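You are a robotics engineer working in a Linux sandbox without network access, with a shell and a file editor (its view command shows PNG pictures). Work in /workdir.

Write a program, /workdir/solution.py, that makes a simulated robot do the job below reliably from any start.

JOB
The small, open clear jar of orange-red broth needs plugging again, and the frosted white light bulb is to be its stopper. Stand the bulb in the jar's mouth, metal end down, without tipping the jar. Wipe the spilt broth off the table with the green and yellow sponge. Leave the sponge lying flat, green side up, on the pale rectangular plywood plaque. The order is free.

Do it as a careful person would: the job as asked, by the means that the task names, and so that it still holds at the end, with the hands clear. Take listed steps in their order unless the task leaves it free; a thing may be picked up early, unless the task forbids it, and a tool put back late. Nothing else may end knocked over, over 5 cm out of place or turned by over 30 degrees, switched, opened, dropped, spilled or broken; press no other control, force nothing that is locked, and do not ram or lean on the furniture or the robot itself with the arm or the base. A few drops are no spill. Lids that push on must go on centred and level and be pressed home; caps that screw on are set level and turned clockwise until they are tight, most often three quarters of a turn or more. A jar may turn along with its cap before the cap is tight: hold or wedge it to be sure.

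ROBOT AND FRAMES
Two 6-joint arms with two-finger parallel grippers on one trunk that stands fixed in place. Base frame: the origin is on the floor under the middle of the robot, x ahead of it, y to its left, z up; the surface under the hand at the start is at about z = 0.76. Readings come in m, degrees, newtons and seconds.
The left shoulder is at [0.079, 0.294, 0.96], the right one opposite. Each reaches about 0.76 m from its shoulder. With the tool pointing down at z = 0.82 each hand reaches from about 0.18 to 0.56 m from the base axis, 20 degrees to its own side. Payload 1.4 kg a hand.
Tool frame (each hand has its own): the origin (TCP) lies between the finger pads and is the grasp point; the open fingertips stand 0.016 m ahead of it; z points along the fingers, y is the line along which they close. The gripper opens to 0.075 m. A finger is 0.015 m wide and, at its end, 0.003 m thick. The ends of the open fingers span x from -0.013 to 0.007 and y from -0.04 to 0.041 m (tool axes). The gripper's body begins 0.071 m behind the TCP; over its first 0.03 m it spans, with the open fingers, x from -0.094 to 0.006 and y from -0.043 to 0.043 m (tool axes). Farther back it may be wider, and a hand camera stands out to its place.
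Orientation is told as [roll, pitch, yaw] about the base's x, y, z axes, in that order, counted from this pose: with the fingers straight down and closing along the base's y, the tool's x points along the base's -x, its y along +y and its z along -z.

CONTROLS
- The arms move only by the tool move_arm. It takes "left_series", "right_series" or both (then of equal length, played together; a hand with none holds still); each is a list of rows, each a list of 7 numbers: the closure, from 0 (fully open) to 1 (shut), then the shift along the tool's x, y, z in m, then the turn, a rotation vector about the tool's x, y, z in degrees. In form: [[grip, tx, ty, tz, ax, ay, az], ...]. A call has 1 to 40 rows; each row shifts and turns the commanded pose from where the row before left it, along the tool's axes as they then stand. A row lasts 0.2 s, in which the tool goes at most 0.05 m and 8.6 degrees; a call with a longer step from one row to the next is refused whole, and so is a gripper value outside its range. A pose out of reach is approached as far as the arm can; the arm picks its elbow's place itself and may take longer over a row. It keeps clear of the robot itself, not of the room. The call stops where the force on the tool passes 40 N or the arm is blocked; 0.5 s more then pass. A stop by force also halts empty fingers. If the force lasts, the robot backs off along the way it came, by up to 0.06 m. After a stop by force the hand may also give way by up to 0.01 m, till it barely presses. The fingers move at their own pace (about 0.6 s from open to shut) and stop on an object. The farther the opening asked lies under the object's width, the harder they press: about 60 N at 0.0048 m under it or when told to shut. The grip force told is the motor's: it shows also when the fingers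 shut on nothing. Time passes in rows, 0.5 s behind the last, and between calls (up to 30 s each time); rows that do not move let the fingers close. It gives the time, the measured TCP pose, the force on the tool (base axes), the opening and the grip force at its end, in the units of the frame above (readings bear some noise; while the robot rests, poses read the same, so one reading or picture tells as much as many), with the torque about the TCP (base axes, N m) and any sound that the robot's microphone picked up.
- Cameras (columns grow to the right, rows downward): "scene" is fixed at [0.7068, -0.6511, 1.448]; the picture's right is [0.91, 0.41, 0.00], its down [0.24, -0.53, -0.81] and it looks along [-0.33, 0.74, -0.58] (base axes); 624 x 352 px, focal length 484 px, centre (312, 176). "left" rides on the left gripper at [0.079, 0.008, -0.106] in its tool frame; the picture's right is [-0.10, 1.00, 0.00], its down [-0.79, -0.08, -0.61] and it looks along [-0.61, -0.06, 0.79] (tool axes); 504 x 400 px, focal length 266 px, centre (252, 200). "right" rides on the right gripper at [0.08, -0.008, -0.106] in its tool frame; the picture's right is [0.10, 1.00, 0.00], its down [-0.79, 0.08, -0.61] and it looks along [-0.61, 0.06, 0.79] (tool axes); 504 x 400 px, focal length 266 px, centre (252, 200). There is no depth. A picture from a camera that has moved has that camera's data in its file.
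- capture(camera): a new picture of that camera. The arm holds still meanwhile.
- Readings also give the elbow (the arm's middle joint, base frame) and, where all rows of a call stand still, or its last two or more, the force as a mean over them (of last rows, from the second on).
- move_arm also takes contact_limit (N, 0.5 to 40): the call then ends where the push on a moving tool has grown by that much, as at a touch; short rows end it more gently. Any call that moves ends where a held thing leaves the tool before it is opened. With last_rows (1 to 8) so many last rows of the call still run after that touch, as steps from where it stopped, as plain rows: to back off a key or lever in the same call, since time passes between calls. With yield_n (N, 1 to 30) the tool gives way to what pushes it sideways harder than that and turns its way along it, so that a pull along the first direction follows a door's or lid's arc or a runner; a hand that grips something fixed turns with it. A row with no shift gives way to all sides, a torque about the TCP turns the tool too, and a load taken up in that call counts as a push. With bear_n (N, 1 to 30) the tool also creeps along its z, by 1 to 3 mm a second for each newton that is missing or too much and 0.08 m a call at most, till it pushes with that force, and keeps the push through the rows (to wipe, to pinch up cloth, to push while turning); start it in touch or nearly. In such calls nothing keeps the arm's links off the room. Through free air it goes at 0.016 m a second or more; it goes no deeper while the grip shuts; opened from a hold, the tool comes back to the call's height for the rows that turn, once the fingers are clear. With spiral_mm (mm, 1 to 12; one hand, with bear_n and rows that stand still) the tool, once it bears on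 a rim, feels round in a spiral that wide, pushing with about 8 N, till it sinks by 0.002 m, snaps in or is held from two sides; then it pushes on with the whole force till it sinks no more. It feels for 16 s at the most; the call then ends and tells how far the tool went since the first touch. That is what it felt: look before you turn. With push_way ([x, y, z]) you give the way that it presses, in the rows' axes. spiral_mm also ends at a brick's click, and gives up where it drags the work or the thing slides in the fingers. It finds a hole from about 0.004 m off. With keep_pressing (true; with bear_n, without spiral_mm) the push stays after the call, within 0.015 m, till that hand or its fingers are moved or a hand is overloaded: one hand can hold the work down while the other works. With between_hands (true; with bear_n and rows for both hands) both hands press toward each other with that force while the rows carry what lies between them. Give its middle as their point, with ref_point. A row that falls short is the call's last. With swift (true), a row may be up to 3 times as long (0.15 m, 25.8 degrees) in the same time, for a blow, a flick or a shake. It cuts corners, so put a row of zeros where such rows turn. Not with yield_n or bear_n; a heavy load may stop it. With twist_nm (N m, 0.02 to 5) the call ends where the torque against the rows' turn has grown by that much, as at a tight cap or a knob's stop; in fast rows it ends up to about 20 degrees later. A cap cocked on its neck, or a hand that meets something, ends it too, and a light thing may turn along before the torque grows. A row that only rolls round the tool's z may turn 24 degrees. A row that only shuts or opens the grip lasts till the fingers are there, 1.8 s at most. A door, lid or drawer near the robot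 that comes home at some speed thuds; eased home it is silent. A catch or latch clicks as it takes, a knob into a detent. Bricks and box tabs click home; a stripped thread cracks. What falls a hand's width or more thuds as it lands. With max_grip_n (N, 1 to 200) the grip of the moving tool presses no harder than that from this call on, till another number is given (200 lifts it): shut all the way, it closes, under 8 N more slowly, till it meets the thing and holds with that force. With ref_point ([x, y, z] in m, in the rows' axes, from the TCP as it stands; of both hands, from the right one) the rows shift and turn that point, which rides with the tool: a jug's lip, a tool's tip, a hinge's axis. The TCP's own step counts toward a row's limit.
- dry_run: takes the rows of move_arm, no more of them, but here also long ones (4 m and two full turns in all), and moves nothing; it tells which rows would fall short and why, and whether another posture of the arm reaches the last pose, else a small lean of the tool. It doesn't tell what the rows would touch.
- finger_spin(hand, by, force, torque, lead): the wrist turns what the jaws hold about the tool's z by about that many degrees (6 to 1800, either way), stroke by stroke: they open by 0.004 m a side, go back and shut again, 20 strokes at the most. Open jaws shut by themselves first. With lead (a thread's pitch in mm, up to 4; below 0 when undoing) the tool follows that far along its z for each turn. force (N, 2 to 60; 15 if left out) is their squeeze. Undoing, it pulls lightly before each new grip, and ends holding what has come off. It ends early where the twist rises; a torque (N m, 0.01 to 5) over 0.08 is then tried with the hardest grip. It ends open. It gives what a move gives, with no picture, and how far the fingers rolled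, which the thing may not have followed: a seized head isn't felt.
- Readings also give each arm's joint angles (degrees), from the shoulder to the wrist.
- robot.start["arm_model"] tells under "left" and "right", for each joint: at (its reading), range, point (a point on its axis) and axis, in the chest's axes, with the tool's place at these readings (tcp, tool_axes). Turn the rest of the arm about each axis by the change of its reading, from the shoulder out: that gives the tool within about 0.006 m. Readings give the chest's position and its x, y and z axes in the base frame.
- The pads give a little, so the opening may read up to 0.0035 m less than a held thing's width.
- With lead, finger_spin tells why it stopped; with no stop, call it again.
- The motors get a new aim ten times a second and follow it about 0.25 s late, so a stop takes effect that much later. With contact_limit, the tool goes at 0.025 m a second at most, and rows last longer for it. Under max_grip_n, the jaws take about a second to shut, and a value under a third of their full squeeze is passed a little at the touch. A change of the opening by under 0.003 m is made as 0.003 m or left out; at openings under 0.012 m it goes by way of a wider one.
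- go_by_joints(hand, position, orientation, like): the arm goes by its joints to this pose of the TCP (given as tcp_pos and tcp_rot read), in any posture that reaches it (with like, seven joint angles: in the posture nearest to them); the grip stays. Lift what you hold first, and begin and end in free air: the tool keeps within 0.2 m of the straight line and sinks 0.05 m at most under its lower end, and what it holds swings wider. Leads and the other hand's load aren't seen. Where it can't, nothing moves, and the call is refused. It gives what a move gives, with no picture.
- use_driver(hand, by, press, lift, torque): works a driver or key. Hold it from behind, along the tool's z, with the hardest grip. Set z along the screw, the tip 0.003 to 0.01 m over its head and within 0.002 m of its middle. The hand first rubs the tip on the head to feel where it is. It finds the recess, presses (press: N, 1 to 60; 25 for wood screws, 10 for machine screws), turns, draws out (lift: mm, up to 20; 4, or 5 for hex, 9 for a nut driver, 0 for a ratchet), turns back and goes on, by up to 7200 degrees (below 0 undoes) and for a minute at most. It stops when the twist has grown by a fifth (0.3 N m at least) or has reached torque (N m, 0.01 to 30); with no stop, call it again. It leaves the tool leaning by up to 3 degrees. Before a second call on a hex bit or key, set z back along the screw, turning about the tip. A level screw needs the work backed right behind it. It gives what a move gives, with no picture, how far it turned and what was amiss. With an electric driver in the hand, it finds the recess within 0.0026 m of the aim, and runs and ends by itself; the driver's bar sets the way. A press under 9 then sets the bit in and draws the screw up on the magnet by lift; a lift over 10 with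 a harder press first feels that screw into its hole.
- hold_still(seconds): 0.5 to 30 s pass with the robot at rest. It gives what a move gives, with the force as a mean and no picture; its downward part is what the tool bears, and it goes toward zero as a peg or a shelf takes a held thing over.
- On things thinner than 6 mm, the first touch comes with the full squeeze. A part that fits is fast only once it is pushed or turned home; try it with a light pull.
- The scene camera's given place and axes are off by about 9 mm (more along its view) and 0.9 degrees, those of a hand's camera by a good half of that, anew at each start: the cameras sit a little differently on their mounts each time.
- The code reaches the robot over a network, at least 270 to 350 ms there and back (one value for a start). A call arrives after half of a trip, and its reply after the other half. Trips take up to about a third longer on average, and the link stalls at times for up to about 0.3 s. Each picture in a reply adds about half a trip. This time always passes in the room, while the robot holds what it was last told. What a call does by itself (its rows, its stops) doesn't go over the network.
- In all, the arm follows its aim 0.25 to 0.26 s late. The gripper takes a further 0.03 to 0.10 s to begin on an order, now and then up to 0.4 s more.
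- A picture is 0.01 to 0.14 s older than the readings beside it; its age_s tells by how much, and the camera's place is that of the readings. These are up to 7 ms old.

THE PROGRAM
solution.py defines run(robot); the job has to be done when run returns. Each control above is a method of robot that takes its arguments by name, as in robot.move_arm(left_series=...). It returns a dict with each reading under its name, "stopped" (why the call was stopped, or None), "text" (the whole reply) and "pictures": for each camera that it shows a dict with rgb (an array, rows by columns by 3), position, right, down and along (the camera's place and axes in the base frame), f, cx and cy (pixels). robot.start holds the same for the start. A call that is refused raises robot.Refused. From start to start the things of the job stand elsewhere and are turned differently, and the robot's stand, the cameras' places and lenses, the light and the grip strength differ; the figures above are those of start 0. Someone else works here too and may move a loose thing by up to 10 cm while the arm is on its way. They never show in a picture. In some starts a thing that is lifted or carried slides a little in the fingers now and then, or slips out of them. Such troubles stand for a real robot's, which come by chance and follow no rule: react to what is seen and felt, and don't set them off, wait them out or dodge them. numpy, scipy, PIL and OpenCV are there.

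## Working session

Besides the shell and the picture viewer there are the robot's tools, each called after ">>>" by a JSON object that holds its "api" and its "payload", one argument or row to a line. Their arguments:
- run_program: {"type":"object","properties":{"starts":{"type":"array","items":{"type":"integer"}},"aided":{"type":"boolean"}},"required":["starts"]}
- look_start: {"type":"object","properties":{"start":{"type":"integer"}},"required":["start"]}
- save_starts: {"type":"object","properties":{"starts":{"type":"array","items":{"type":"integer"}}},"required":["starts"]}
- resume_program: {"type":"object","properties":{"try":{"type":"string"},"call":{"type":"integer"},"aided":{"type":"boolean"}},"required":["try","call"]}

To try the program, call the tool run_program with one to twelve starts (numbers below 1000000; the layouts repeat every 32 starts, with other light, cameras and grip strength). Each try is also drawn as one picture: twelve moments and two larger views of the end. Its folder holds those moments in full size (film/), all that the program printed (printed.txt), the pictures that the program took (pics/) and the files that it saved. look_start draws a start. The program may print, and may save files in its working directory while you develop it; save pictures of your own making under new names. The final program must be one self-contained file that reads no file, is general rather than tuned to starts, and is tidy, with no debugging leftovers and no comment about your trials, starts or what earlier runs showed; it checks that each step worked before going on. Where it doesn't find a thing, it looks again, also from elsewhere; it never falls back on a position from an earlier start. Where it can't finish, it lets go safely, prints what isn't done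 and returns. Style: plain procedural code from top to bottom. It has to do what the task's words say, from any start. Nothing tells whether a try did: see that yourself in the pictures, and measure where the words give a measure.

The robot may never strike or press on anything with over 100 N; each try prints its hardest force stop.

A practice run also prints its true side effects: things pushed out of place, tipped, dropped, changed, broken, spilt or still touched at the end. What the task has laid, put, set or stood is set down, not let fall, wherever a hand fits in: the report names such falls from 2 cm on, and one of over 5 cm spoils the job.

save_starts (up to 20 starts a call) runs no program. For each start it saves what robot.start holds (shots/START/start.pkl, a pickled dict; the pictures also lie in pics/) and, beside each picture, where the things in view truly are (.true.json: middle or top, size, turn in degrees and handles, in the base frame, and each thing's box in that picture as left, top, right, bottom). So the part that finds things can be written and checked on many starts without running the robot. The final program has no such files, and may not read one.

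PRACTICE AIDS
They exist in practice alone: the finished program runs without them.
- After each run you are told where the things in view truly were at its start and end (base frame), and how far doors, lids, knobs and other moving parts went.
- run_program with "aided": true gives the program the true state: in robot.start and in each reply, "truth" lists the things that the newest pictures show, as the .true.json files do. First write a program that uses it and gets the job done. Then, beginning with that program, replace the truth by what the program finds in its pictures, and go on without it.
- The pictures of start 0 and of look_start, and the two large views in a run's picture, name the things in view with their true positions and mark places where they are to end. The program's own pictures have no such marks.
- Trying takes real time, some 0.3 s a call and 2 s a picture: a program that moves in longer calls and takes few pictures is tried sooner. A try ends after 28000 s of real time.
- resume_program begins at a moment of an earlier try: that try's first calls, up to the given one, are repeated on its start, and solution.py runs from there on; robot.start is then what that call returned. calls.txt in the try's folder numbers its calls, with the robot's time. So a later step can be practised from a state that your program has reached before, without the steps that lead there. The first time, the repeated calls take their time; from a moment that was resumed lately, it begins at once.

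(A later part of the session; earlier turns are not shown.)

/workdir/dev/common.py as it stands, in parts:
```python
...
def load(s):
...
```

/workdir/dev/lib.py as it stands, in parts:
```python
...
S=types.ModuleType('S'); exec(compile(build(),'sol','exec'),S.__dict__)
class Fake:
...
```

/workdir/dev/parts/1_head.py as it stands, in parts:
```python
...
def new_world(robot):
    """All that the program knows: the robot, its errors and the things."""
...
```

```bash
cd /workdir && cat dev/parts/4_job.py
```

```text
# ---------------------------------------------------------------- looking

def check_grip(world, shot):
    """Make sure that the hand which took this picture holds its thing, and see how."""
    hand = shot["camera"]
    held = world["held"][hand]
    if held["name"] == "bulb":
        offset, share = fit_held_bulb(world, shot)
        if share < 0.45:
            raise Setback("the bulb does not show in the hand")
        held["offset"] = offset
    else:
        camera = POINTING_DOWN @ true_mount(world, hand, world["errors"])
        top = carry(held["offset"], grid(np.linspace(-0.03, 0.01, 9), np.linspace(-0.012, 0.012, 5), [0]))
        if np.nan_to_num(sample(shot["maps"]["green"], project(shot, camera, top)[0])).mean() < 0.5:
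            raise Setback("the sponge does not show in the hand")


def look(world, hand):
    """Look with the scene camera and a hand's; returns the shots."""
    shots = [take_shot(world, "scene"), take_shot(world, hand)]
    read_shots(world, shots)
    if world["held"][hand]:
        check_grip(world, shots[1])
    return shots


def seen_in(shots):
    return set().union(*[shot["shows"] for shot in shots])


def look_around(world, hand, names):
    """Look from place to place till the hand is calibrated and these things have been seen."""
    missing, least = set(names), 1 if hand in world["aligned"] else 2
    for count, view in enumerate(VIEWS[hand], 1):
        travel(world, hand, view)
        missing -= seen_in(look(world, hand))
        if count >= least and hand in world["aligned"] and not missing:
            return
    raise Unfinished(f"could not find the {' or '.join(missing) or 'way of the camera'}")


def close_in(world, hand, name, plan, views):
    """Near a thing by way of ever closer views; returns the pose at which to work on it.

    plan() gives that pose, and each of views(pose) the pose for a look.
    """
    work, stage = plan(), 0
    for _ in range(12):
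        view = views[stage](work)
        travel(world, hand, view)
        settle(world, hand, view, 0.008)
        seen = name in seen_in(look(world, hand))
        if not seen:
            look_around(world, hand, [name])
        before, work = work, plan()
        change = np.abs(work - before)
        if not seen or change[:3].max() > 0.04:
            stage = 0
        elif change[:3].max() < 0.012 and change[3:].max() < 11:
            stage += 1
        if stage == len(views):
            return work
    raise Unfinished(f"could not get at the {name}")


def release(world, hand, way_out):
    """Open the hand, and leave by way of these shifts (up, back)."""
    pose = hand_pose(world, hand)
    world["held"][hand] = None
    set_grip(world, hand, 0.0)
    glide(world, hand, [shifted(pose, *shift) for shift in way_out], 0.01)


# ---------------------------------------------------------------- the sponge

def sponge_in_hand(tilt):
    hand = frame_of([0, 0, -SPONGE_GRIP_DEPTH, 0, tilt, 0])
    return {"name": "sponge", "offset": np.linalg.inv(hand), "tilt": tilt}


def plan_strokes(world, held):
    """A sideways stroke from beside the spill across most of it: its ends and its merit."""
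    spill, z = world["spill"], TABLE + SPONGE_SIZE[2] - SPONGE_GRIP_DEPTH
    middle = spill.mean(0)
    options = grid(np.arange(-60, 61, 10), np.arange(-0.03, 0.031, 0.005), [-1, 1], [0.02, 0.03, 0.04])
    yaws, (_, back, side, beyond) = bearing(world, "left", middle) + options[:, 0], options.T[..., None]
    along = np.abs(heading(yaws) @ (spill - middle).T + back)
    across = side * (heading(yaws + 90) @ (spill - middle).T)
    before = across.max(1, keepdims=True) + SPONGE_SIZE[1] / 2
    inside = np.minimum(SPONGE_SIZE[0] / 2 - along, 0.02 + beyond + across)
    poses = np.array([[*middle[:2], z, yaw, held["tilt"], 0] for yaw in yaws])
    stops = np.stack([shifted(poses, 0, back, side * aside)
                      for aside in (before, -beyond, before + 0.015, 0)], 1)
    least = room(world, "left", stops, held).min(1).clip(None, AMPLE)
    merits = (least - 0.1 * (least < 0.004) - 0.1 * (1 - ramp(inside, 0, 0.014).mean(1))
              - 0.00015 * np.abs(options[:, 0]) + 0.1 * options[:, 3] + 0.25 * options[:, 1])
    return stops[merits.argmax(), :2], merits.max()


def plan_laying(world, held):
    """The hand's pose for laying the sponge on the plaque, lengthwise if it can, and its merit."""
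    plaque = world["things"]["plaque"]
    z = plaque[2] + SPONGE_SIZE[2] - SPONGE_GRIP_DEPTH + SPONGE_BULGE
    yaws = wrap(plaque[3] + np.arange(0, 360, 10))
    poses = np.array([[*plaque[:2], z, yaw, held["tilt"], 0] for yaw in yaws])
    costs = (0.00015 * np.abs(wrap(yaws - plaque[3], 180))
             + 0.00001 * np.abs(yaws - bearing(world, "left", plaque)))
    return choose(world, "left", poses, [(0.03, 0), (0.07, 0.02)], costs, held, ["plaque"])


def plan_sponge_grip(world):
    """A grip across the sponge, at a tilt that also suits the spill and the plaque."""
    sponge = world["things"]["sponge"]
    poses = np.array([[*(sponge[:3] - UP * SPONGE_GRIP_DEPTH), wrap(sponge[3] + turn), tilt, 0]
                      for turn, tilt in grid([0, 180], [0, 10, 20, 30, 40])])
    costs = 0.00002 * np.abs(poses[:, 3] - bearing(world, "left", sponge))
    for tilt in np.unique(poses[:, 4]):
        held = sponge_in_hand(tilt)
        merit = plan_laying(world, held)[1] - 0.0001 * abs(tilt - 20)
        if world["spill"] is not None:
            merit += plan_strokes(world, held)[1]
        costs[poses[:, 4] == tilt] -= merit
    return choose(world, "left", poses, [(0.05, 0), (0.1, 0.02)], costs, None, ["sponge", "plaque"])[0]


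def pick_sponge(world):
    grip = close_in(world, "left", "sponge", lambda: plan_sponge_grip(world),
                    [lambda pose: shifted(pose, 0.11, 0.03), lambda pose: shifted(pose, 0.05)])
    creep(world, "left", grip)
    set_grip(world, "left", SPONGE_CLOSURE)
    world["held"]["left"] = sponge_in_hand(grip[4])
    del world["things"]["sponge"]
    creep(world, "left", shifted(grip, 0.04))
    check_grip(world, take_shot(world, "left"))


def over_spill(world):
    """A pose with the left hand on the spill."""
    middle = world["spill"].mean(0)
    return np.array([*middle[:2], TABLE + SPONGE_SIZE[2], bearing(world, "left", middle), 20, 0])


def locate_spill(world):
    """Find the puddle from afar, then take a near look at it and at what lies round it."""
    for view in VIEWS["left"][[2, 1, 0, 5, 4]]:
        travel(world, "left", view)
        shots = look(world, "left")
        world["spill"] = find_spill(world, shots) if "jar" in seen_in(shots) else None
        if world["spill"] is None:
            continue
        pose = over_spill(world)
        around = grid(*[[-0.04, 0, 0.04]] * 2, [0]) + [*pose[:2], TABLE]
        beyond = around + 0.1 * heading(pose[3])
        travel(world, "left", choose_view(world, "left", pose, np.vstack([around, beyond])))
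        world["spill"] = find_spill(world, look(world, "left"))
        if world["spill"] is not None:
            area = world["spill"][:, None] + grid(*[[-0.012, 0, 0.012]] * 2, [0])
            world["wet area"] = np.unique(area.reshape(-1, 3).round(4), axis=0)
            return
    raise Unfinished("could not find the spill")


def check_spill(world):
    """Look from near by what is left of the puddle; says whether any is."""
    area = world["wet area"]
    redness = np.full(len(area), np.nan)
    for _ in range(3):
        unseen = area[np.isnan(redness)]
        view = choose_view(world, "left", over_spill(world), unseen[::1 + len(unseen) // 40])
        travel(world, "left", view)
        for shot in look(world, "left"):
            redness = np.fmax(redness, redness_of_table(world, shot, area))
        if np.isfinite(redness).mean() > 0.97:
            break
    wet = np.nan_to_num(redness) > 1.5
    world["spill"] = area[wet] if wet.sum() >= 5 else None
    return world["spill"] is not None


def rub(world, start, turn):
    """Press the sponge on the table at one pose and rub it to another and back, twice."""
    outward = heading(bearing(world, "left", start))
    start, turn = (pose - np.pad(WIPING_STRETCH * outward, (0, 3)) for pose in (start, turn))
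    travel(world, "left", shifted(start, 0.03))
    creep(world, "left", start)
    push = -unit(UP + 0.4 * outward)
    tool = hand_frame(world, "left") @ POINTING_DOWN
    press = {"bear_n": WIPING_FORCE, "push_way": (push @ tool[:3, :3]).tolist()}
    send(world, "left", np.zeros((5, 6)), **press)
    for end in (turn, start, turn, start):
        shift = (end - hand_pose(world, "left")) * [1, 1, 0, 0, 0, 0]
        way = unit(shift)
        for _ in range(4):
            glide(world, "left", [hand_pose(world, "left") + shift], 0.012, **press)
            short = way @ (end - hand_pose(world, "left"))
            if short < 0.005:
                break
            shift = short * way
    creep(world, "left", shifted(start, 0.045))


def wipe(world):
    """Rub the sponge to and fro over the spill till the pictures show none of it."""
    check_spill(world)
    for _ in range(5):
        if world["spill"] is None:
            return
        rub(world, *plan_strokes(world, world["held"]["left"])[0])
        check_spill(world)
    raise Unfinished("some of the spill is left")


def lay_sponge(world):
    held = world["held"]["left"]

    def beside(pose):
        plaque = carry(frame_of(world["things"]["plaque"]), SHAPES["plaque"][:, 0])
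        return choose_view(world, "left", pose, plaque)

    pose = close_in(world, "left", "plaque", lambda: plan_laying(world, held)[0], [beside])
    travel(world, "left", shifted(pose, 0.05))
    look(world, "left")
    if np.linalg.norm((world["things"]["plaque"] - pose)[:2]) > 0.01:
        raise Setback("the plaque has been moved")
    creep(world, "left", pose)
    world["things"]["sponge"] = shifted(pose, SPONGE_GRIP_DEPTH - SPONGE_BULGE) * [1, 1, 1, 1, 0, 0]
    release(world, "left", [(0.04, 0), (0.08, 0.02)])


def sponge_is_on_plaque(world):
    sponge, plaque = world["things"]["sponge"], world["things"]["plaque"]
    return np.linalg.norm((sponge - plaque)[:2]) < 0.018


def clean_up(world):
    """Wipe up the spill and lay the sponge on the plaque."""
    if not world["held"]["left"]:
        look_around(world, "left", {"sponge"} | {"plaque", "jar", "bulb"} - set(world["things"]))
        if world["wet area"] is None:
            locate_spill(world)
        pick_sponge(world)
    if world["spill"] is not None:
        wipe(world)
    lay_sponge(world)
    if "sponge" not in seen_in(look(world, "left")):
        look_around(world, "left", ["sponge"])
    if not sponge_is_on_plaque(world):
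        raise Setback("the sponge is not on the plaque")
    travel(world, "left", PARKED["left"])


# ---------------------------------------------------------------- the bulb

def plan_seating(world, hand, held):
    """The hand's pose that seats the bulb in the jar's mouth, and its merit."""
    jar = world["things"]["jar"]
    options = grid(np.arange(-180, 180, 5), [0, -4, 4, -8, 8])
    mouths = frame_of([[*jar[:2], TABLE + JAR_HEIGHT, yaw, lean, 0] for yaw, lean in options])
    poses = pose_of(mouths @ assemble(np.eye(3), UP * SEATED) @ np.linalg.inv(held["offset"]))
    costs = 0.0001 * np.abs(poses[:, 3] - bearing(world, hand, jar)) + 0.002 * np.abs(options[:, 1])
    return choose(world, hand, poses, [(0.04, 0), (0.075, 0), (0.04, 0.06)], costs, held, ["jar"])


def plan_bulb_grip(world, hand):
    """A grip round the globe, tilted enough to reach the jar, and its merit."""
    bulb = world["things"]["bulb"]
    options = grid(np.arange(-50, 51, 10), np.arange(30, 76, 5))
    poses = np.array([[*(bulb[:3] + UP * BULB_GRIP_HEIGHT), bearing(world, hand, bulb) + turn, tilt, 0]
                      for turn, tilt in options])
    costs = 0.0001 * np.abs(options[:, 0]) + 0.0002 * np.abs(options[:, 1] - 45)
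    for tilt in np.unique(options[:, 1]):
        held = {"name": "bulb", "offset": np.linalg.inv(frame_of([0, 0, BULB_GRIP_HEIGHT, 0, tilt, 0]))}
        costs[options[:, 1] == tilt] -= plan_seating(world, hand, held)[1]
    return choose(world, hand, poses, [(0.03, 0.035), (0.08, 0.04), (0.09, 0)], costs, None,
                  ["bulb", "cup"])


def pick_bulb(world, hand):
    grip = close_in(world, hand, "bulb", lambda: plan_bulb_grip(world, hand)[0],
                    [lambda pose: shifted(pose, 0.12, 0.09), lambda pose: shifted(pose, 0.07, 0.045)])
    glide(world, hand, [shifted(grip, 0.03, 0.03)], 0.012)
    creep(world, hand, grip)
    width = set_grip(world, hand, 1.0, max_grip_n=BULB_GRIP_FORCE)
    if not -0.005 < width - 2 * GLOBE_RADIUS < 0.002:
        raise Setback("the bulb is not in the hand")
    bulb = frame_of([*world["things"].pop("bulb")[:3], grip[3], 0, 0])
    offset = np.linalg.inv(hand_frame(world, hand)) @ bulb
    offset[1, 3] = 0
    world["held"][hand] = {"name": "bulb", "offset": offset}
    world["bulb lifted"] = True
    creep(world, hand, shifted(grip, 0.045))
    glide(world, hand, [shifted(grip, 0.09)], 0.012)
    check_grip(world, take_shot(world, hand))


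def seat_bulb(world, hand):
    def plan():
        return plan_seating(world, hand, world["held"][hand])[0]

    def beside(pose):
        ring = carry(frame_of(world["things"]["jar"]), SHAPES["jar"][:, 0])
        return choose_view(world, hand, pose, ring)

    pose = close_in(world, hand, "jar", plan, [beside])
    travel(world, hand, shifted(pose, 0.07))
    for height in (0.07, 0.04):
        creep(world, hand, shifted(pose, height))
        look(world, hand)
        before, pose = pose, plan()
        if np.abs(pose - before)[:3].max() > 0.008 or np.abs(pose - before)[3:].max() > 6:
            raise Setback("the bulb is out of line with the jar")
        settle(world, hand, shifted(pose, height), 0.002)
    creep(world, hand, pose)
    world["things"]["bulb"] = np.array([*world["things"]["jar"][:2], TABLE + JAR_HEIGHT + SEATED, 0, 0, 0])
    tilt = np.radians(pose[4])
    release(world, hand, [(0.06 * np.cos(tilt), 0.06 * np.sin(tilt)), (0.08, 0.08)])


def bulb_is_in_jar(world):
    return np.linalg.norm((world["things"]["bulb"] - world["things"]["jar"])[:2]) < 0.008


def plug_jar(world):
    """Stand the bulb in the jar's mouth."""
    hand = next((hand for hand in HANDS if world["held"][hand]), None)
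    if hand is None:
        if "bulb" not in world["things"]:
            look_around(world, "right", ["bulb"])
        hand = max(HANDS, key=lambda hand: plan_bulb_grip(world, hand)[1] + 0.01 * (hand == "right"))
        look_around(world, hand, ["jar", "bulb"])
        pick_bulb(world, hand)
    seat_bulb(world, hand)
    if not {"bulb", "jar"} <= seen_in(look(world, hand)):
        look_around(world, hand, ["bulb", "jar"])
    if not bulb_is_in_jar(world):
        raise Setback("the bulb is not in the jar")
    travel(world, hand, PARKED[hand])


# ---------------------------------------------------------------- the job

def recover(world):
    """Open the hands that hold nothing, and lift both clear of the things."""
    for hand in HANDS:
        if world["held"][hand] and not feels_held(world, hand):
            world["held"][hand] = None
        if not world["held"][hand] and world["grip"][hand]:
            set_grip(world, hand, 0.0)
        pose = hand_pose(world, hand)
        if pose[2] < 0.95:
            glide(world, hand, [shifted(pose, min(0.08, 0.96 - pose[2]))], 0.01)


def run(robot):
    world = new_world(robot)
    for hand in HANDS:
        calibrate_mount(world, make_shot(world, hand, robot.start["pictures"][hand]))
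    read_shots(world, [make_shot(world, "scene", robot.start["pictures"]["scene"])])
    travel(world, "right", PARKED["right"])
    for step in (clean_up, plug_jar):
        try:
            for _ in range(4):
                try:
                    step(world)
                    break
                except Setback as trouble:
                    print(trouble)
                    recover(world)
        except (Unfinished, Setback) as trouble:
            print(trouble)
            return
```

```bash
cd /workdir && cat dev/wrap.py dev/mk.py dev/ed.py dev/res.py dev/sum.sh dev/lg.sh dev/common.py dev/lib.py; ls dev runs | head -150
```

```text
import pickle, copy, time, traceback
np.set_printoptions(precision=3, suppress=True, linewidth=200)
_LOG = open('log.txt', 'w'); _REC = {'calls': [], 'looks': []}; _T = {}; _N = [0]; _W = [None]
def _P(*a): print(f'[{_N[0]}]', *a, file=_LOG, flush=True)
def _truth(L):
    for t in L:
        if 'centre' not in t: continue
        y = t.get('yaw', 0)
        if 'corners' in t:
            c = np.array(t['corners'])[:, :2]; d = c[0]-c[3]+c[1]-c[2]; d2 = c[0]-c[1]+c[3]-c[2]
            if np.linalg.norm(d2) > np.linalg.norm(d): d = d2
            y = np.degrees(np.arctan2(d[1], d[0]))
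        n = {'frosted bulb': 'bulb', 'bead jar': 'jar', 'plywood plaque': 'plaque', 'wide craft stick': 'stick', 'white mixing cup': 'cup', 'sponge': 'sponge'}.get(t['name'])
        if not n: continue
        v = np.array([*t['centre'], y, t.get('tilt', 0)]); w = _W[0]
        hs = [h for h in HANDS if w and w['held'][h] and w['held'][h]['name'] == n]
        if hs:
            F = hand_frame(w, hs[0]) @ w['held'][hs[0]]['offset']; p = pose_of(F)
            c = F[:3, 3] - F[:3, 2] * (0.016 if n == 'sponge' else 0.023)
            _P('   held', n, 'true-est', ((v[:3]-c)*1e3).round(0), 'tilt true', v[4], 'est', p[4:].round(0), 'dyaw %.0f' % wrap(v[3]-p[3], 180) if n == 'sponge' else '', ('corners z', [k[2] for k in t['corners']]) if n == 'sponge' else '')
        elif n in _T and np.linalg.norm(v[:3]-_T[n][:3]) > 0.004: _P('   TRUTH MOVED', n, _T[n], '->', v)
        _T[n] = v
class _R:
    def __init__(s, r): s.r = r; s.start = r.start; s.Refused = r.Refused; s.caps = 0
    def capture(s, **k):
        r = s.r.capture(**k); _N[0] += 1; _truth(r.get('truth', []))
        for p in r['pictures'].values(): p['n'] = s.caps
        s.caps += 1
        _REC['calls'].append(('capture', k, {'pictures': {c: {a: b for a, b in p.items() if a != 'rgb'} for c, p in r['pictures'].items()}, 'truth': r.get('truth')})); return r
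    def move_arm(s, **k):
        r = s.r.move_arm(**k); _N[0] += 1; h = 'left' if 'left_series' in k else 'right'
        _REC['calls'].append(('move_arm', k, {a: b for a, b in r.items() if a != 'pictures'}))
        w = dict(_W[0], reply=r); snd = [l for l in r['text'].splitlines() if 'sound' in l.lower() or 'heard' in l.lower()]
        print(f'[{_N[0]}]  mv', h[0], len(k[h+'_series']), hand_pose(w, h), 'F', np.round(r[h+'_ft_force']).astype(int), 'w', r[h+'_gripper_width'], r[h+'_finger_force'], 't', r['time'], *[a for a in k if 'series' not in a], r['stopped'] or '', *snd, file=_LOG, flush=True)
        return r
def _trace(name):
    f = globals()[name]
    def g(*a, **k):
        _P('>', name, *[x for x in a[1:] if isinstance(x, (str, list))])
        try: return f(*a, **k)
        except (Setback, Unfinished) as e:
            if not getattr(e, 'told', 0): _P('!!', name, type(e).__name__, e); e.told = 1
            raise
    globals()[name] = g
for _n in 'look_around pick_sponge locate_spill wipe lay_sponge pick_bulb seat_bulb release recover clean_up plug_jar let_go put_bulb_back turn_bulb'.split():
    if _n in globals(): _trace(_n)
_new_world, _make_shot, _read_shots, _run, _check_spill = new_world, make_shot, read_shots, run, check_spill
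def new_world(r): _W[0] = _new_world(r); return _W[0]
def make_shot(w, c, p): s = _make_shot(w, c, p); s['n'] = p.get('n', -1); return s
def _state(w): return copy.deepcopy({k: v for k, v in w.items() if k not in ('robot', 'reply')}) | {'reply': {a: b for a, b in w['reply'].items() if a != 'pictures'}}
def read_shots(w, shots):
    _REC['looks'].append((_N[0], _state(w), [(s['camera'], s['n']) for s in shots], copy.deepcopy(_T))); t0 = time.time()
    r = _read_shots(w, shots); th = w['things']
    _P('look', *[s['camera'][0] + ':' + ','.join(sorted(n[:2] for n in s['shows'])) for s in shots], '|', *[(f"{n[:2]}({(th[n][0]-_T[n][0])*1e3:.0f},{(th[n][1]-_T[n][1])*1e3:.0f})" if n in _T else f"{n[:2]}{th[n][:4]}") for n in sorted(r)], '%.1fs' % (time.time()-t0))
    return r
_fit_held_bulb = fit_held_bulb
def fit_held_bulb(w, s):
    o, share = _fit_held_bulb(w, s); _P('   bulbfit %.2f' % share, (o[:3, 3]*1e3).round(1), pose_of(hand_frame(w, s['camera']) @ o)[4:].round(0), 'true tilt', _T['bulb'][4] if 'bulb' in _T else None); return o, share
def check_spill(*a):
    r = _check_spill(*a); sp = a[0]['spill']; _P('spill left', None if sp is None else (len(sp), sp.mean(0), np.ptp(sp, axis=0))); return r
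def run(robot):
    _truth(robot.start.get('truth', [])); _REC['start'] = {a: b for a, b in robot.start.items() if a != 'pictures'}
    try: _run(_R(robot))
    except Exception: _P(traceback.format_exc()); raise
    finally: _REC['end'] = _state(_W[0]); pickle.dump(_REC, open('rec.pkl', 'wb'))
import sys,glob
# usage: mk.py [extra files...]  -> solution.py
src=''.join(open(f).read() for f in sorted(glob.glob('/workdir/dev/parts/*.py')))
for f in sys.argv[1:]: src+='\n\n'+open(f).read()
open('/workdir/solution.py','w').write(src); compile(src,'s','exec'); print(len(src.splitlines()),'lines')
def sub(f,a,b):
    f='/workdir/dev/parts/'+{1:'1_head.py',2:'2_see.py',3:'3_move.py',4:'4_job.py'}.get(f,f)
    s=open(f).read(); assert s.count(a)==1,(f,a,s.count(a)); open(f,'w').write(s.replace(a,b))
"""res.py RUN CALL body.py : builds solution.py that resumes from the world at the look of that call"""
import sys,pickle,base64,subprocess,zlib
R=pickle.load(open(f'/workdir/runs/{sys.argv[1]}/rec.pkl','rb')); n=int(sys.argv[2])
w=[l for l in R['looks'] if l[0]<=n][-1][1]
blob=base64.b64encode(zlib.compress(pickle.dumps(w)))
open('/tmp/res_extra.py','w').write(f'''
import base64, zlib
def _run(robot):
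    w = pickle.loads(zlib.decompress(base64.b64decode({blob!r}))); w['robot'] = robot; _W[0] = w; _N[0] = {n}
    w['reply'] = robot.start if 'left_tcp_pos' in robot.start else w['reply']
    body(w)
def snap(w, h='left'):
    r = w['robot'].capture(camera=h); t = [x for x in r.get('truth', []) if x['name'] == 'sponge' and 'corners' in x]
    if t: _P('SNAP', t[0]['centre'], [k[2] for k in t[0]['corners']], 'hand', hand_pose(w, h))
'''+open(sys.argv[3]).read())
subprocess.run(['python','/workdir/dev/mk.py','/workdir/dev/wrap.py','/tmp/res_extra.py'])
#!/bin/bash
for d in "$@"; do echo "== $d $(grep -c '  mv ' $d/log.txt) moves"; awk '/> (wipe|lay_sponge|seat_bulb|pick_bulb|pick_sponge|release|plug_jar|clean_up)/{st=$3} /!!/||/Traceback/{print} /spill left \(/{n++; if(n>1)print} /TRUTH MOVED/{ if(!(st=="release" && ($4=="sponge"||$4=="bulb"))) print}' $d/log.txt | tr -s ' ' | cut -c1-130; done
#!/bin/bash
# compact log: drop moves and held lines
grep -v -e '  mv ' -e ' held ' "$1/log.txt" | cut -c1-${2:-150}
import pickle,json,numpy as np,cv2
from scipy.spatial.transform import Rotation
np.set_printoptions(precision=4,suppress=True,linewidth=170)
def load(s):
    st=pickle.load(open(f'/workdir/shots/{s}/start.pkl','rb')); T={}; B={}
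    for c in ['scene','left','right']:
        B[c]={}
        for t in json.load(open(f'/workdir/shots/{s}/pics/000_{c}.true.json'))['things']:
            if 'centre' in t:
                T[t['name']]=t
                if 'box' in t: B[c][t['name']]=t['box']
    return st,truth(T.values()),B
def truth(L):
    T={}
    for t in L:
        if 'centre' not in t: continue
        y=t.get('yaw',0)
        if 'corners' in t:
            c=np.array(t['corners'])[:,:2]; d=c[0]-c[3]+c[1]-c[2]; d2=c[0]-c[1]+c[3]-c[2]
            if np.linalg.norm(d2)>np.linalg.norm(d): d=d2
            y=np.degrees(np.arctan2(d[1],d[0]))
        n={'frosted bulb':'bulb','bead jar':'jar','plywood plaque':'plaque','wide craft stick':'stick','white mixing cup':'cup'}.get(t['name'],t['name'])
        T[n]=np.array([*t['centre'],y])
    return T
def proj(p,X):
    d=np.asarray(X)-p['position']; z=d@p['along']
    return np.stack([p['cx']+p['f']*(d@p['right'])/z,p['cy']+p['f']*(d@p['down'])/z],-1)
import glob,os
def pic(f):
    j=json.load(open(f[:-4]+'.json')); p={k:(np.array(v) if isinstance(v,list) else v) for k,v in j.items()}
    p['rgb']=cv2.imread(f)[...,::-1].copy(); return p
class Run:
    def __init__(s,d):
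        s.d='/workdir/runs/'+d; s.R=pickle.load(open(s.d+'/rec.pkl','rb')); s.files=[f for f in sorted(glob.glob(s.d+'/pics/*.png')) if not os.path.basename(f).startswith('000_')]
    def pic(s,c,n): return pic(s.d+f'/pics/000_{c}.png') if n<0 else pic(s.files[n])
    def look(s,S,i):
        import copy
        n,w,sh,T=s.R['looks'][i]; w=copy.deepcopy(w); shots=[]
        for c,k in sh:
            p=s.pic(c,k); x=S.make_shot(w,c,p); x['rgb']=p['rgb']; shots.append(x)
        return n,w,shots,T
    def at(s,S,n): return s.look(S,[l[0] for l in s.R['looks']].index(n))
def dots(im,m,col=(0,255,255),k=1):
    for u in m: cv2.circle(im,tuple(int(x) for x in np.clip(u*k+(k-1)/2+.5,-99,9999)),1,col,-1)
import glob,types,sys
def build(names=None):
    return ''.join(open(f).read() for f in sorted(glob.glob('/workdir/dev/parts/*.py')))
S=types.ModuleType('S'); exec(compile(build(),'sol','exec'),S.__dict__)
class Fake:
    def __init__(s,st): s.start=st
dev:
cal.pkl
col.py
common.py
ed.py
efit.py
exp1.py
kin0.py
lg.sh
lib.py
m0.png
m1.png
m2.png
mk.py
mont.py
o1.txt
o2.txt
parts
parts_v009
res.py
sum.sh
t1.py
t10.py
t11.py
t12.py
t13.py
t14.py
t15.py
t16.py
t17.py
t18.py
t2.py
t3.py
t4.py
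t5.py
t6.py
t7.py
t8.py
t9.py
tab.py
view.py
wrap.py

runs:
003_start0
004_start10
004_start17
004_start19
004_start2
004_start4
004_start8
005_start0
006_start0
007_start1
008_start1
008_start3
008_start6
008_start7
009_start0
009_start2
009_start4
009_start5
009_start6
009_start7
009_start8
009_start9
010_start10
010_start11
010_start12
010_start13
010_start14
010_start15
010_start16
010_start17
010_start18
010_start19
010_start20
010_start21
011_start14
012_start14
013_start18
014_start0
015_start21
015_start22
015_start23
015_start24
015_start25
015_start26
015_start27
015_start28
015_start29
015_start30
015_start31
015_start46
016_start25
```

```bash
cd /workdir && cat dev/t13.py dev/t17.py dev/t18.py dev/view.py; nproc; free -g
```

```text
from common import *
from lib import *
import time
for s in range(32):
    st,T,B=load(s); w=S.new_world(Fake(st))
    if 'jar' not in T: T['jar']=np.array([T['bulb'][0]+.16,T['bulb'][1]+.02,0,0])
    if 'stick' not in T: T['stick']=np.array([T['bulb'][0]+.184,T['bulb'][1]+.253,0,-23])
    for n,z in dict(sponge=.792,plaque=.772,stick=.762,jar=.8427,bulb=.84).items(): w['things'][n]=np.array([*T[n][:2],z,T[n][3],0,0])
    w['things']['cup']=w['things']['bulb']; c=T['bulb'][:2]+[.07,.30]
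    P=S.grid(np.arange(-.03,.031,.002),np.arange(-.03,.031,.002)); P=P[np.linalg.norm(P,axis=1)<.031]; w['spill']=np.c_[P+c,np.full(len(P),.76)]
    t0=time.time(); g=S.plan_sponge_grip(w); t1=time.time()-t0; held=S.sponge_in_hand(g[4]); r=S.room(w,'left',g,None,['sponge'])
    del w['things']['sponge']
    e,m=S.plan_strokes(w,held); l,ml=S.plan_laying(w,held)
    o=f"{s:2d} sp y{g[3]:4.0f} t{g[4]:2.0f} r{r*1e3:3.0f} | wipe y{e[0,3]:4.0f} len{np.linalg.norm(e[0]-e[1])*1e3:3.0f} m{m*1e3:3.0f} | lay off{S.wrap(l[3]-T['plaque'][3],180):3.0f} r{S.room(w,'left',l,held,['plaque'])*1e3:3.0f} m{ml*1e3:3.0f}"
    w['things']['sponge']=l*[1,1,1,1,0,0]+[0,0,.008,0,0,0]
    for h in ['right']:
        g,m=S.plan_bulb_grip(w,h); held={'name':'bulb','offset':np.linalg.inv(S.frame_of([0,0,0,0,g[4],0]))}; p,mp=S.plan_seating(w,h,held)
        o+=f" | {h[0]} y{g[3]:4.0f} t{g[4]:2.0f} m{m*1e3:3.0f} seat t{p[4]:2.0f} m{mp*1e3:3.0f}"
    print(o)
print(t1)
import sys
from common import *
from lib import S
ims=[]
for a in sys.argv[1:]:
    d,n=a.split(':'); R=Run(d)
    _,w,shots,T=R.at(S,int(n))
    ims.append(np.hstack([cv2.resize(s['rgb'][...,::-1],None,fx=352/s['rgb'].shape[0],fy=352/s['rgb'].shape[0]) for s in shots]))
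cv2.imwrite('/workdir/pics/looks.png',np.vstack(ims))
import sys
from common import *
from lib import S
ims=[]
for a in sys.argv[2:]:
    d,n=a.split(':'); R=Run(d); name=sys.argv[1]
    _,w,shots,T=R.at(S,int(n)); S.read_shots(w,shots); row=[]
    for s in shots:
        cam=S.true_camera(w,s,w['errors']); pose,score=S.search(w,s,cam,name,None); print(a,s['camera'],pose,score,T.get(name))
        im=s['rgb'][...,::-1].copy()
        if pose is not None: dots(im,S.draw(s,cam,S.outline(name,S.frame_of(pose),cam[:3,3]))[0],(255,255,0))
        row.append(cv2.resize(im,None,fx=352/im.shape[0],fy=352/im.shape[0]))
    ims.append(np.hstack(row))
cv2.imwrite('/workdir/pics/looks.png',np.vstack(ims))
import sys,cv2,numpy as np,glob,os
# usage: view.py out cols scale files...
out,cols,sc=sys.argv[1],int(sys.argv[2]),float(sys.argv[3]); ims=[]
for f in sys.argv[4:]:
    im=cv2.imread(f); c=np.zeros((max(400,im.shape[0]) if any('scene' not in g for g in sys.argv[4:]) else im.shape[0],max(im.shape[1],624 if any('scene' in g for g in sys.argv[4:]) else 0),3),np.uint8); c[:im.shape[0],:im.shape[1]]=im
    c=cv2.resize(c,None,fx=sc,fy=sc,interpolation=cv2.INTER_AREA if sc<1 else cv2.INTER_CUBIC)
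    p=f.split('/'); cv2.putText(c,(p[1]+' ' if len(p)>2 else '')+os.path.basename(f)[:-4],(4,14),0,0.45,(0,255,255),1); ims.append(c)
while len(ims)%cols: ims.append(np.zeros_like(ims[0]))
cv2.imwrite(out,np.vstack([np.hstack(ims[i:i+cols]) for i in range(0,len(ims),cols)]))
2
               total        used        free      shared  buff/cache   available
Mem:               3           0           3           0           0           3
Swap:              0           0           0
```

```bash
cd /workdir/dev && cp -r parts parts_v015 && python - <<'E'
from common import *
from lib import *
st,T,B=load(0); w=S.new_world(Fake(st))
for h in S.HANDS: print(h, np.degrees(w['arms'][h]['limits']).round(0).tolist(), w['arms'][h]['base'], w['arms'][h]['links'], w['arms'][h]['wrist'])
E
cd /workdir; grep -h -B3 '> release' runs/015_*/log.txt | grep '  mv' | cut -c1-140 | awk 'NR%2==0' | head -40
```

```text
left [[-160.0, 160.0], [-88.0, 118.0], [-12.0, 161.0], [-74.0, 102.0], [-88.0, 88.0], [-118.0, 118.0]] [0.0601 0.3002 0.9599] [0.2639 0.2523 0.074 ] [-0.0439  0.     -0.1663]
right [[-160.0, 160.0], [-88.0, 118.0], [-12.0, 161.0], [-74.0, 102.0], [-88.0, 88.0], [-118.0, 118.0]] [ 0.0601 -0.2998  0.9599] [0.264  0.2523 0.0741] [-0.044   0.     -0.1663]
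[59]  mv l 4 [  0.282  -0.166   0.822 -70.797  20.498   0.104] F [0 0 1] w 0.0383 7.2 t 113.7 
[100]  mv r 4 [ 0.322 -0.051  0.901 45.247 44.756 -0.281] F [-1  0  2] w 0.0587 16.3 t 183.2 
[60]  mv l 4 [ 0.36   0.144  0.837 38.207 20.227 -0.102] F [0 0 2] w 0.0382 7.2 t 126.5 
[62]  mv l 4 [ 0.358  0.144  0.803 38.107 20.13   0.004] F [1 0 3] w 0.0382 7.3 t 129.9 
[100]  mv r 4 [ 0.436  0.017  0.885 39.891 45.775  0.164] F [0 0 1] w 0.0588 16.4 t 203.7 
[70]  mv l 4 [   0.368   -0.161    0.82  -106.245   40.075   -0.417] F [0 0 2] w 0.0372 7.8 t 146.7 
[112]  mv r 4 [ 0.606 -0.092  0.91  19.073 45.485  1.28 ] F [-8 -3 -1] w 0.0588 16.3 t 226.5 
[114]  mv r 2 [ 0.607 -0.093  0.887 18.996 45.078  1.447] F [-2 -1  1] w 0.0588 16.2 t 229.6 
[56]  mv l 4 [ 0.304  0.027  0.82  41.324 20.019 -0.206] F [ 0 -1  1] w 0.0381 8.1 t 114.9 
[105]  mv r 2 [ 0.545 -0.008  0.923 29.585 44.16   0.232] F [-2 -1 -2] w 0.0588 16.1 t 198.2 
[107]  mv r 6 [ 0.545 -0.009  0.885 29.415 44.561  0.291] F [0 1 1] w 0.0588 16.1 t 202.0 
[59]  mv l 4 [  0.31   -0.034   0.818 -38.741  20.153  -0.048] F [ 0 -1  1] w 0.0377 7.9 t 122.8 
[102]  mv r 4 [ 0.585 -0.029  0.915 25.204 45.805 -0.197] F [1 1 1] w 0.0588 16.2 t 198.5 
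[56]  mv l 4 [  0.306  -0.119   0.837 -42.452  30.     -0.064] F [-1  1  1] w 0.0383 6.7 t 116.3 
[58]  mv l 4 [  0.305  -0.121   0.804 -43.036  30.074  -0.094] F [-1  1  2] w 0.0383 7.1 t 119.7 
[102]  mv r 4 [ 0.469 -0.083  0.884 25.902 45.802 -1.55 ] F [0 0 2] w 0.0588 17.0 t 195.3 
[56]  mv l 4 [   0.263   -0.046    0.819 -104.041   20.206    0.081] F [0 0 1] w 0.0381 7.6 t 104.6 
[101]  mv r 4 [ 0.576 -0.004  0.911 29.698 45.532  0.349] F [1 0 2] w 0.0588 16.0 t 178.6 
[54]  mv l 4 [ 0.369 -0.037  0.835 -9.352  9.753 -0.088] F [0 2 2] w 0.0385 8.7 t 116.4 
[56]  mv l 4 [ 0.369 -0.04   0.803 -9.959 10.037 -0.193] F [0 0 2] w 0.0385 8.4 t 119.5 
[98]  mv r 4 [ 0.53  -0.093  0.908 23.942 45.655  1.055] F [0 0 2] w 0.0588 16.5 t 192.8 
[56]  mv l 4 [  0.331   0.074   0.836 -19.407  20.115   0.132] F [ 0 -1  2] w 0.0388 7.6 t 114.5 
[58]  mv l 4 [  0.331   0.074   0.803 -19.806  20.02   -0.08 ] F [ 0 -1  2] w 0.0388 7.0 t 117.8 
[109]  mv r 5 [ 0.558 -0.01   0.887 29.754 45.926  0.435] F [-2  0  0] w 0.0588 18.9 t 201.9 
[84]  mv l 3 [  0.564  -0.062   0.88  -34.979  46.208  -0.099] F [-6  5  3] w 0.038 7.8 t 158.7 
[86]  mv l 3 [  0.565  -0.062   0.877 -34.679  46.116  -0.299] F [ 3 -4  5] w 0.0381 8.3 t 161.6 
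[62]  mv l 3 [  0.416  -0.2     0.806 -45.858  40.103  -0.348] F [0 1 2] w 0.0376 6.5 t 126.1 
[109]  mv r 4 [ 0.665 -0.122  0.905 15.582 48.911 -0.764] F [0 0 1] w 0.0588 15.9 t 207.3 
[111]  mv r 2 [ 0.666 -0.123  0.884 15.568 49.208 -0.646] F [1 1 1] w 0.0588 16.0 t 210.2 
[59]  mv l 4 [   0.283   -0.044    0.822 -139.476   20.134   -0.17 ] F [-1  2  1] w 0.038 7.0 t 123.8 
[104]  mv r 4 [ 0.605 -0.074  0.914 25.126 45.711 -0.035] F [0 0 0] w 0.0587 16.8 t 207.0 
```

```bash
cd /workdir; cut -c1-170 runs/015_start25/log.txt | tr -s ' ' | sed -n '1,200p' | grep -v ' held ' | tail -n 95
```

```text
[10] look s:bu,ja,pl,sp,st l:bu,sp,st | bu(-2,1) ja(-2,-1) pl(-1,3) sp(1,1) st(-2,-4) 3.1s
[11] mv l 10 [ 0.511 0.207 0.869 -11.04 20.356 -0.434] F [2 0 2] w 0.075 0.0 t 21.6 
[13] look s:bu,ja,pl,sp,st l:ja,st | bu(4,1) ja(4,-3) pl(5,3) sp(8,0) st(6,-6) 1.8s
[13] > pick_sponge
[14] mv l 17 [ 0.362 0.129 0.889 61.659 20.17 0.325] F [1 0 2] w 0.075 0.0 t 30.3 
[16] look s:bu,ja,pl,sp,st l:sp,st | bu(3,-0) ja(4,-3) pl(5,2) sp(8,-1) st(6,-7) 1.5s
[17] mv l 5 [ 0.379 0.151 0.838 62.546 20.162 -0.04 ] F [ 1 -2 1] w 0.075 0.0 t 36.4 
[19] look s:bu,ja,pl,sp,st l:sp,st | bu(4,-2) ja(4,-4) pl(5,1) sp(8,-3) st(5,-8) 1.4s
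[20] mv l 4 [ 0.378 0.151 0.819 62.529 20.424 -0.1 ] F [-1 -1 2] w 0.075 0.0 t 42.0 
[21] mv l 4 [ 0.378 0.154 0.801 62.294 20.088 0.112] F [0 0 1] w 0.075 0.0 t 43.7 
[22] mv l 4 [ 0.377 0.152 0.784 62.189 19.983 -0.093] F [0 1 2] w 0.075 0.1 t 45.4 
[23] mv l 3 [ 0.377 0.153 0.783 62.187 19.979 0.008] F [ 1 -1 3] w 0.0379 8.6 t 47.3 
[25] mv l 3 [ 0.373 0.155 0.796 61.769 20.063 1.217] F [ 0 0 -3] w 0.0376 7.6 t 50.5 
[26] mv l 5 [ 0.38 0.152 0.825 62.292 19.99 -0.192] F [ 0 0 -2] w 0.0376 7.4 t 52.4 
[27] > wipe
[28] mv l 24 [ 0.496 0.08 0.877 -11.952 21.462 -0.147] F [ 4 -3 2] w 0.0376 7.9 t 58.8 
[30] look s:bu,ja,pl,st l:st | bu(4,-2) ja(4,-5) pl(5,1) st(10,-10) 1.1s
[30] spill left (862, array([0.549, 0.195, 0.76 ]), array([0.064, 0.072, 0. ]))
[31] mv l 12 [ 0.526 0.139 0.814 -11.809 20.174 0.007] F [1 0 2] w 0.0376 8.1 t 64.8 
[32] mv l 3 [ 0.524 0.14 0.799 -11.91 20.074 0.006] F [ 2 -1 1] w 0.0376 7.7 t 66.4 
[33] mv l 3 [ 0.525 0.138 0.788 -12.215 19.977 -0.081] F [-3 2 3] w 0.0377 8.3 t 67.8 
[34] mv l 2 [ 0.525 0.138 0.787 -12.214 20.276 -0.07 ] F [0 1 4] w 0.0377 8.5 t 69.1 
[35] mv l 5 [ 0.525 0.137 0.785 -12.213 20.476 -0.066] F [1 0 5] w 0.0379 8.5 t 70.9 bear_n push_way 
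[36] mv l 10 [ 0.549 0.214 0.781 -12.788 22.783 -3.7 ] F [ 2 -4 5] w 0.0377 8.3 t 73.8 bear_n push_way 
[37] mv l 3 [ 0.553 0.238 0.781 -12.697 23.115 -3.709] F [ 2 -3 4] w 0.0377 8.5 t 75.3 bear_n push_way 
[38] mv l 10 [ 0.542 0.185 0.779 -12.365 25.139 5.138] F [6 3 6] w 0.0379 8.8 t 78.3 bear_n push_way 
[39] mv l 6 [ 0.523 0.129 0.781 -12.233 25.145 3.293] F [0 5 6] w 0.0379 8.7 t 80.4 bear_n push_way 
[41] mv l 11 [ 0.551 0.22 0.779 -12.471 28.615 1.272] F [ 3 -4 4] w 0.0381 9.7 t 86.2 bear_n push_way 
[42] mv l 3 [ 0.554 0.239 0.779 -12.67 28.635 2.1 ] F [ 2 -5 4] w 0.0381 9.5 t 87.8 bear_n push_way 
[44] mv l 10 [ 0.536 0.152 0.779 -12.38 32.514 3.879] F [0 3 5] w 0.0377 8.2 t 92.8 bear_n push_way 
[45] mv l 3 [ 0.53 0.135 0.779 -12.168 32.737 3.353] F [-2 5 6] w 0.0377 9.0 t 94.2 bear_n push_way 
[46] mv l 4 [ 0.517 0.128 0.784 -12.455 26.336 0.999] F [-4 3 2] w 0.0377 8.6 t 95.9 
[47] mv l 5 [ 0.513 0.133 0.802 -12.278 21.462 0.364] F [-9 2 1] w 0.0377 7.9 t 97.8 
[48] mv l 5 [ 0.525 0.139 0.828 -12.218 19.872 0.026] F [-4 2 0] w 0.0377 8.1 t 99.7 
[49] mv l 13 [ 0.497 0.083 0.87 -12.319 20.512 -1.206] F [0 1 1] w 0.0377 7.8 t 103.3 
[51] look s:bu,ja,pl,st l:st | bu(4,-2) ja(5,-5) pl(5,1) st(12,-11) 1.2s
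[51] spill left None
[51] > lay_sponge
[52] mv l 18 [ 0.288 0.13 0.9 -13.681 19.266 0.26 ] F [1 1 2] w 0.0377 7.6 t 110.3 
[54] look s:bu,ja,pl,st l:pl | bu(4,-2) ja(5,-5) pl(6,1) st(6,-9) 1.3s
[55] mv l 17 [ 0.308 -0.032 0.853 -38.389 20.196 0.385] F [ 1 -3 2] w 0.0377 8.0 t 117.0 
[57] look s:bu,ja,pl,st l: | bu(4,-2) ja(5,-5) pl(6,1) st(7,-9) 1.5s
[58] mv l 4 [ 0.309 -0.033 0.836 -38.423 20.324 0.496] F [ 0 -1 1] w 0.0377 7.6 t 121.1 
[59] mv l 4 [ 0.31 -0.034 0.818 -38.741 20.153 -0.048] F [ 0 -1 1] w 0.0377 7.9 t 122.8 
[60] mv l 3 [ 0.309 -0.034 0.805 -38.947 19.846 0.144] F [-1 0 2] w 0.0377 8.6 t 124.3 
[60] > release left [(0.04, 0), (0.08, 0.02)]
[61] mv l 3 [ 0.308 -0.033 0.803 -39.049 19.846 0.151] F [0 1 1] w 0.0748 0.0 t 126.0 
[62] mv l 11 [ 0.295 -0.021 0.876 -39.355 19.143 0.212] F [ 3 -3 -1] w 0.0748 0.1 t 129.1 
[63] TRUTH MOVED sponge [ 0.3 -0.033 0.837 -36.399 0. ] -> [ 0.302 -0.034 0.788 -37.959 0. ]
[64] look s:bu,ja,sp,st l:bu,sp | bu(5,-2) ja(5,-5) sp(6,1) st(7,-9) 1.5s
[65] mv l 19 [ 0.255 0.422 0.993 10.488 10.127 0.308] F [-2 -2 -2] w 0.0748 0.1 t 136.4 
[65] > plug_jar
[65] > look_around right ['jar', 'bulb']
[66] mv r 13 [ 0.298 -0.223 0.982 29.4 24.7 0.1 ] F [-1 -1 0] w 0.075 0.1 t 140.8 
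[68] look s:bu,ja,sp,st r:bu,ja,sp,st | bu(4,-2) ja(5,-5) sp(6,-0) st(28,-19) 1.7s
[69] mv r 8 [ 0.419 -0.234 0.95 50.221 39.848 0.059] F [-4 1 -2] w 0.075 0.1 t 146.0 
[71] look s:bu,ja,sp,st r:bu,ja,sp,st | bu(3,-3) ja(4,-6) sp(6,-0) st(6,-10) 1.8s
[71] > pick_bulb right
[72] mv r 6 [ 0.404 -0.134 0.961 26.586 44.462 0.264] F [2 1 1] w 0.075 0.0 t 151.5 
[74] look s:bu,ja,sp,st r:bu,ja,st | bu(3,-4) ja(4,-7) sp(6,-1) st(6,-12) 1.8s
[75] mv r 4 [ 0.443 -0.115 0.918 25.997 46.068 -0.287] F [-3 -3 0] w 0.075 0.0 t 156.2 
[77] look s:bu,ja,st r:bu,ja,st | bu(2,-5) ja(3,-8) st(6,-12) 1.6s
[78] mv r 5 [ 0.456 -0.109 0.876 25.862 45.268 -0.057] F [ 0 -1 3] w 0.075 0.0 t 161.2 
[79] mv r 3 [ 0.462 -0.105 0.861 25.978 44.47 -0.179] F [-3 -1 1] w 0.075 0.1 t 162.7 
[80] mv r 3 [ 0.474 -0.099 0.855 26.064 45.068 -0.059] F [-3 -2 1] w 0.075 0.1 t 164.2 
[81] mv r 3 [ 0.483 -0.094 0.844 26.063 45.168 -0.057] F [-3 -2 0] w 0.075 0.0 t 165.7 
[82] mv r 3 [ 0.485 -0.093 0.845 25.962 45.568 0.044] F [0 0 1] w 0.0588 16.1 t 168.0 max_grip_n 
[83] mv r 4 [ 0.481 -0.095 0.856 25.798 43.867 0.095] F [ 0 -1 -2] w 0.0588 16.4 t 169.7 
[84] mv r 6 [ 0.483 -0.094 0.889 25.878 44.868 0.022] F [ 0 0 -3] w 0.0588 16.3 t 171.8 
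[85] mv r 5 [ 0.482 -0.094 0.933 25.872 45.167 0.131] F [ 1 0 -3] w 0.0588 16.4 t 173.7 
[86] bulbfit 0.92 [-7.5 0.1 -3.7] [1. 0.] true tilt 1.0
[86] > seat_bulb right
[87] mv r 8 [ 0.555 -0.108 0.973 25.154 45.952 -0.272] F [1 1 2] w 0.0588 16.2 t 177.0 
[88] mv r 3 [ 0.552 -0.109 0.955 25.19 44.55 -0.215] F [-1 -1 1] w 0.0588 15.5 t 178.5 
[90] look s:ja,sp,st r:ja,st | ja(2,-8) sp(5,-2) st(6,-13) 1.1s
[90] bulbfit 0.94 [-7.5 0. -3.8] [0. 0.] true tilt 1.0
[91] mv r 8 [ 0.582 -0.031 0.96 25.97 44.855 -0.615] F [ 0 -1 1] w 0.0588 16.0 t 183.5 
[92] mv r 2 [ 0.581 -0.031 0.951 24.925 43.955 0.107] F [-5 -3 -2] w 0.0588 16.5 t 184.8 
[93] mv r 2 [ 0.583 -0.032 0.956 24.917 44.36 -0.381] F [4 2 0] w 0.0588 16.2 t 186.1 
[95] look s:ja,sp,st r:st | ja(3,-8) sp(5,-2) st(3,-11) 1.2s
[95] bulbfit 0.82 [-7.5 -0. -3.6] [-1. -0.] true tilt 2.0
[96] mv r 2 [ 0.583 -0.03 0.954 25.074 44.479 -0.243] F [-4 -1 -1] w 0.0588 16.0 t 189.8 
[97] mv r 2 [ 0.582 -0.028 0.956 25.369 44.783 -0.636] F [-3 -2 -2] w 0.0588 15.9 t 191.1 
[98] mv r 3 [ 0.582 -0.027 0.944 25.561 44.88 -0.525] F [2 1 1] w 0.0588 16.5 t 192.7 
[99] mv r 4 [ 0.582 -0.029 0.925 25.458 44.878 -0.42 ] F [3 2 1] w 0.0588 15.7 t 194.3 
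[101] look s:ja,sp,st r:st | ja(3,-8) sp(5,-2) st(5,-12) 1.2s
[101] bulbfit 0.86 [-7.6 -0.1 -3.4] [0. 0.] true tilt 1.0
[102] mv r 4 [ 0.585 -0.029 0.915 25.204 45.805 -0.197] F [1 1 1] w 0.0588 16.2 t 198.5 
[103] mv r 5 [ 0.581 -0.029 0.889 25.319 44.706 -0.219] F [0 0 2] w 0.0588 15.9 t 200.4 
[103] > release right [(np.float64(0.042747552319980536), np.float64(0.04210281190907)), (0.08, 0.08)]
[104] mv r 3 [ 0.581 -0.03 0.889 25.318 44.705 -0.218] F [-2 0 2] w 0.0748 0.1 t 202.2 
[105] mv r 14 [ 0.515 -0.062 0.96 25.523 44.305 -0.225] F [4 2 1] w 0.0748 0.1 t 205.8 
[106] TRUTH MOVED bulb [ 0.577 -0.025 0.899 -91. 1. ] -> [ 0.577 -0.023 0.856 -93. 0. ]
[107] look s:bu,ja,sp,st r:bu,ja,st | bu(3,-8) ja(3,-8) sp(4,-3) st(6,-13) 1.5s
[108] mv r 17 [ 0.245 -0.449 0.994 -25.178 9.78 -0.364] F [-2 0 -2] w 0.0748 0.0 t 212.7 
```

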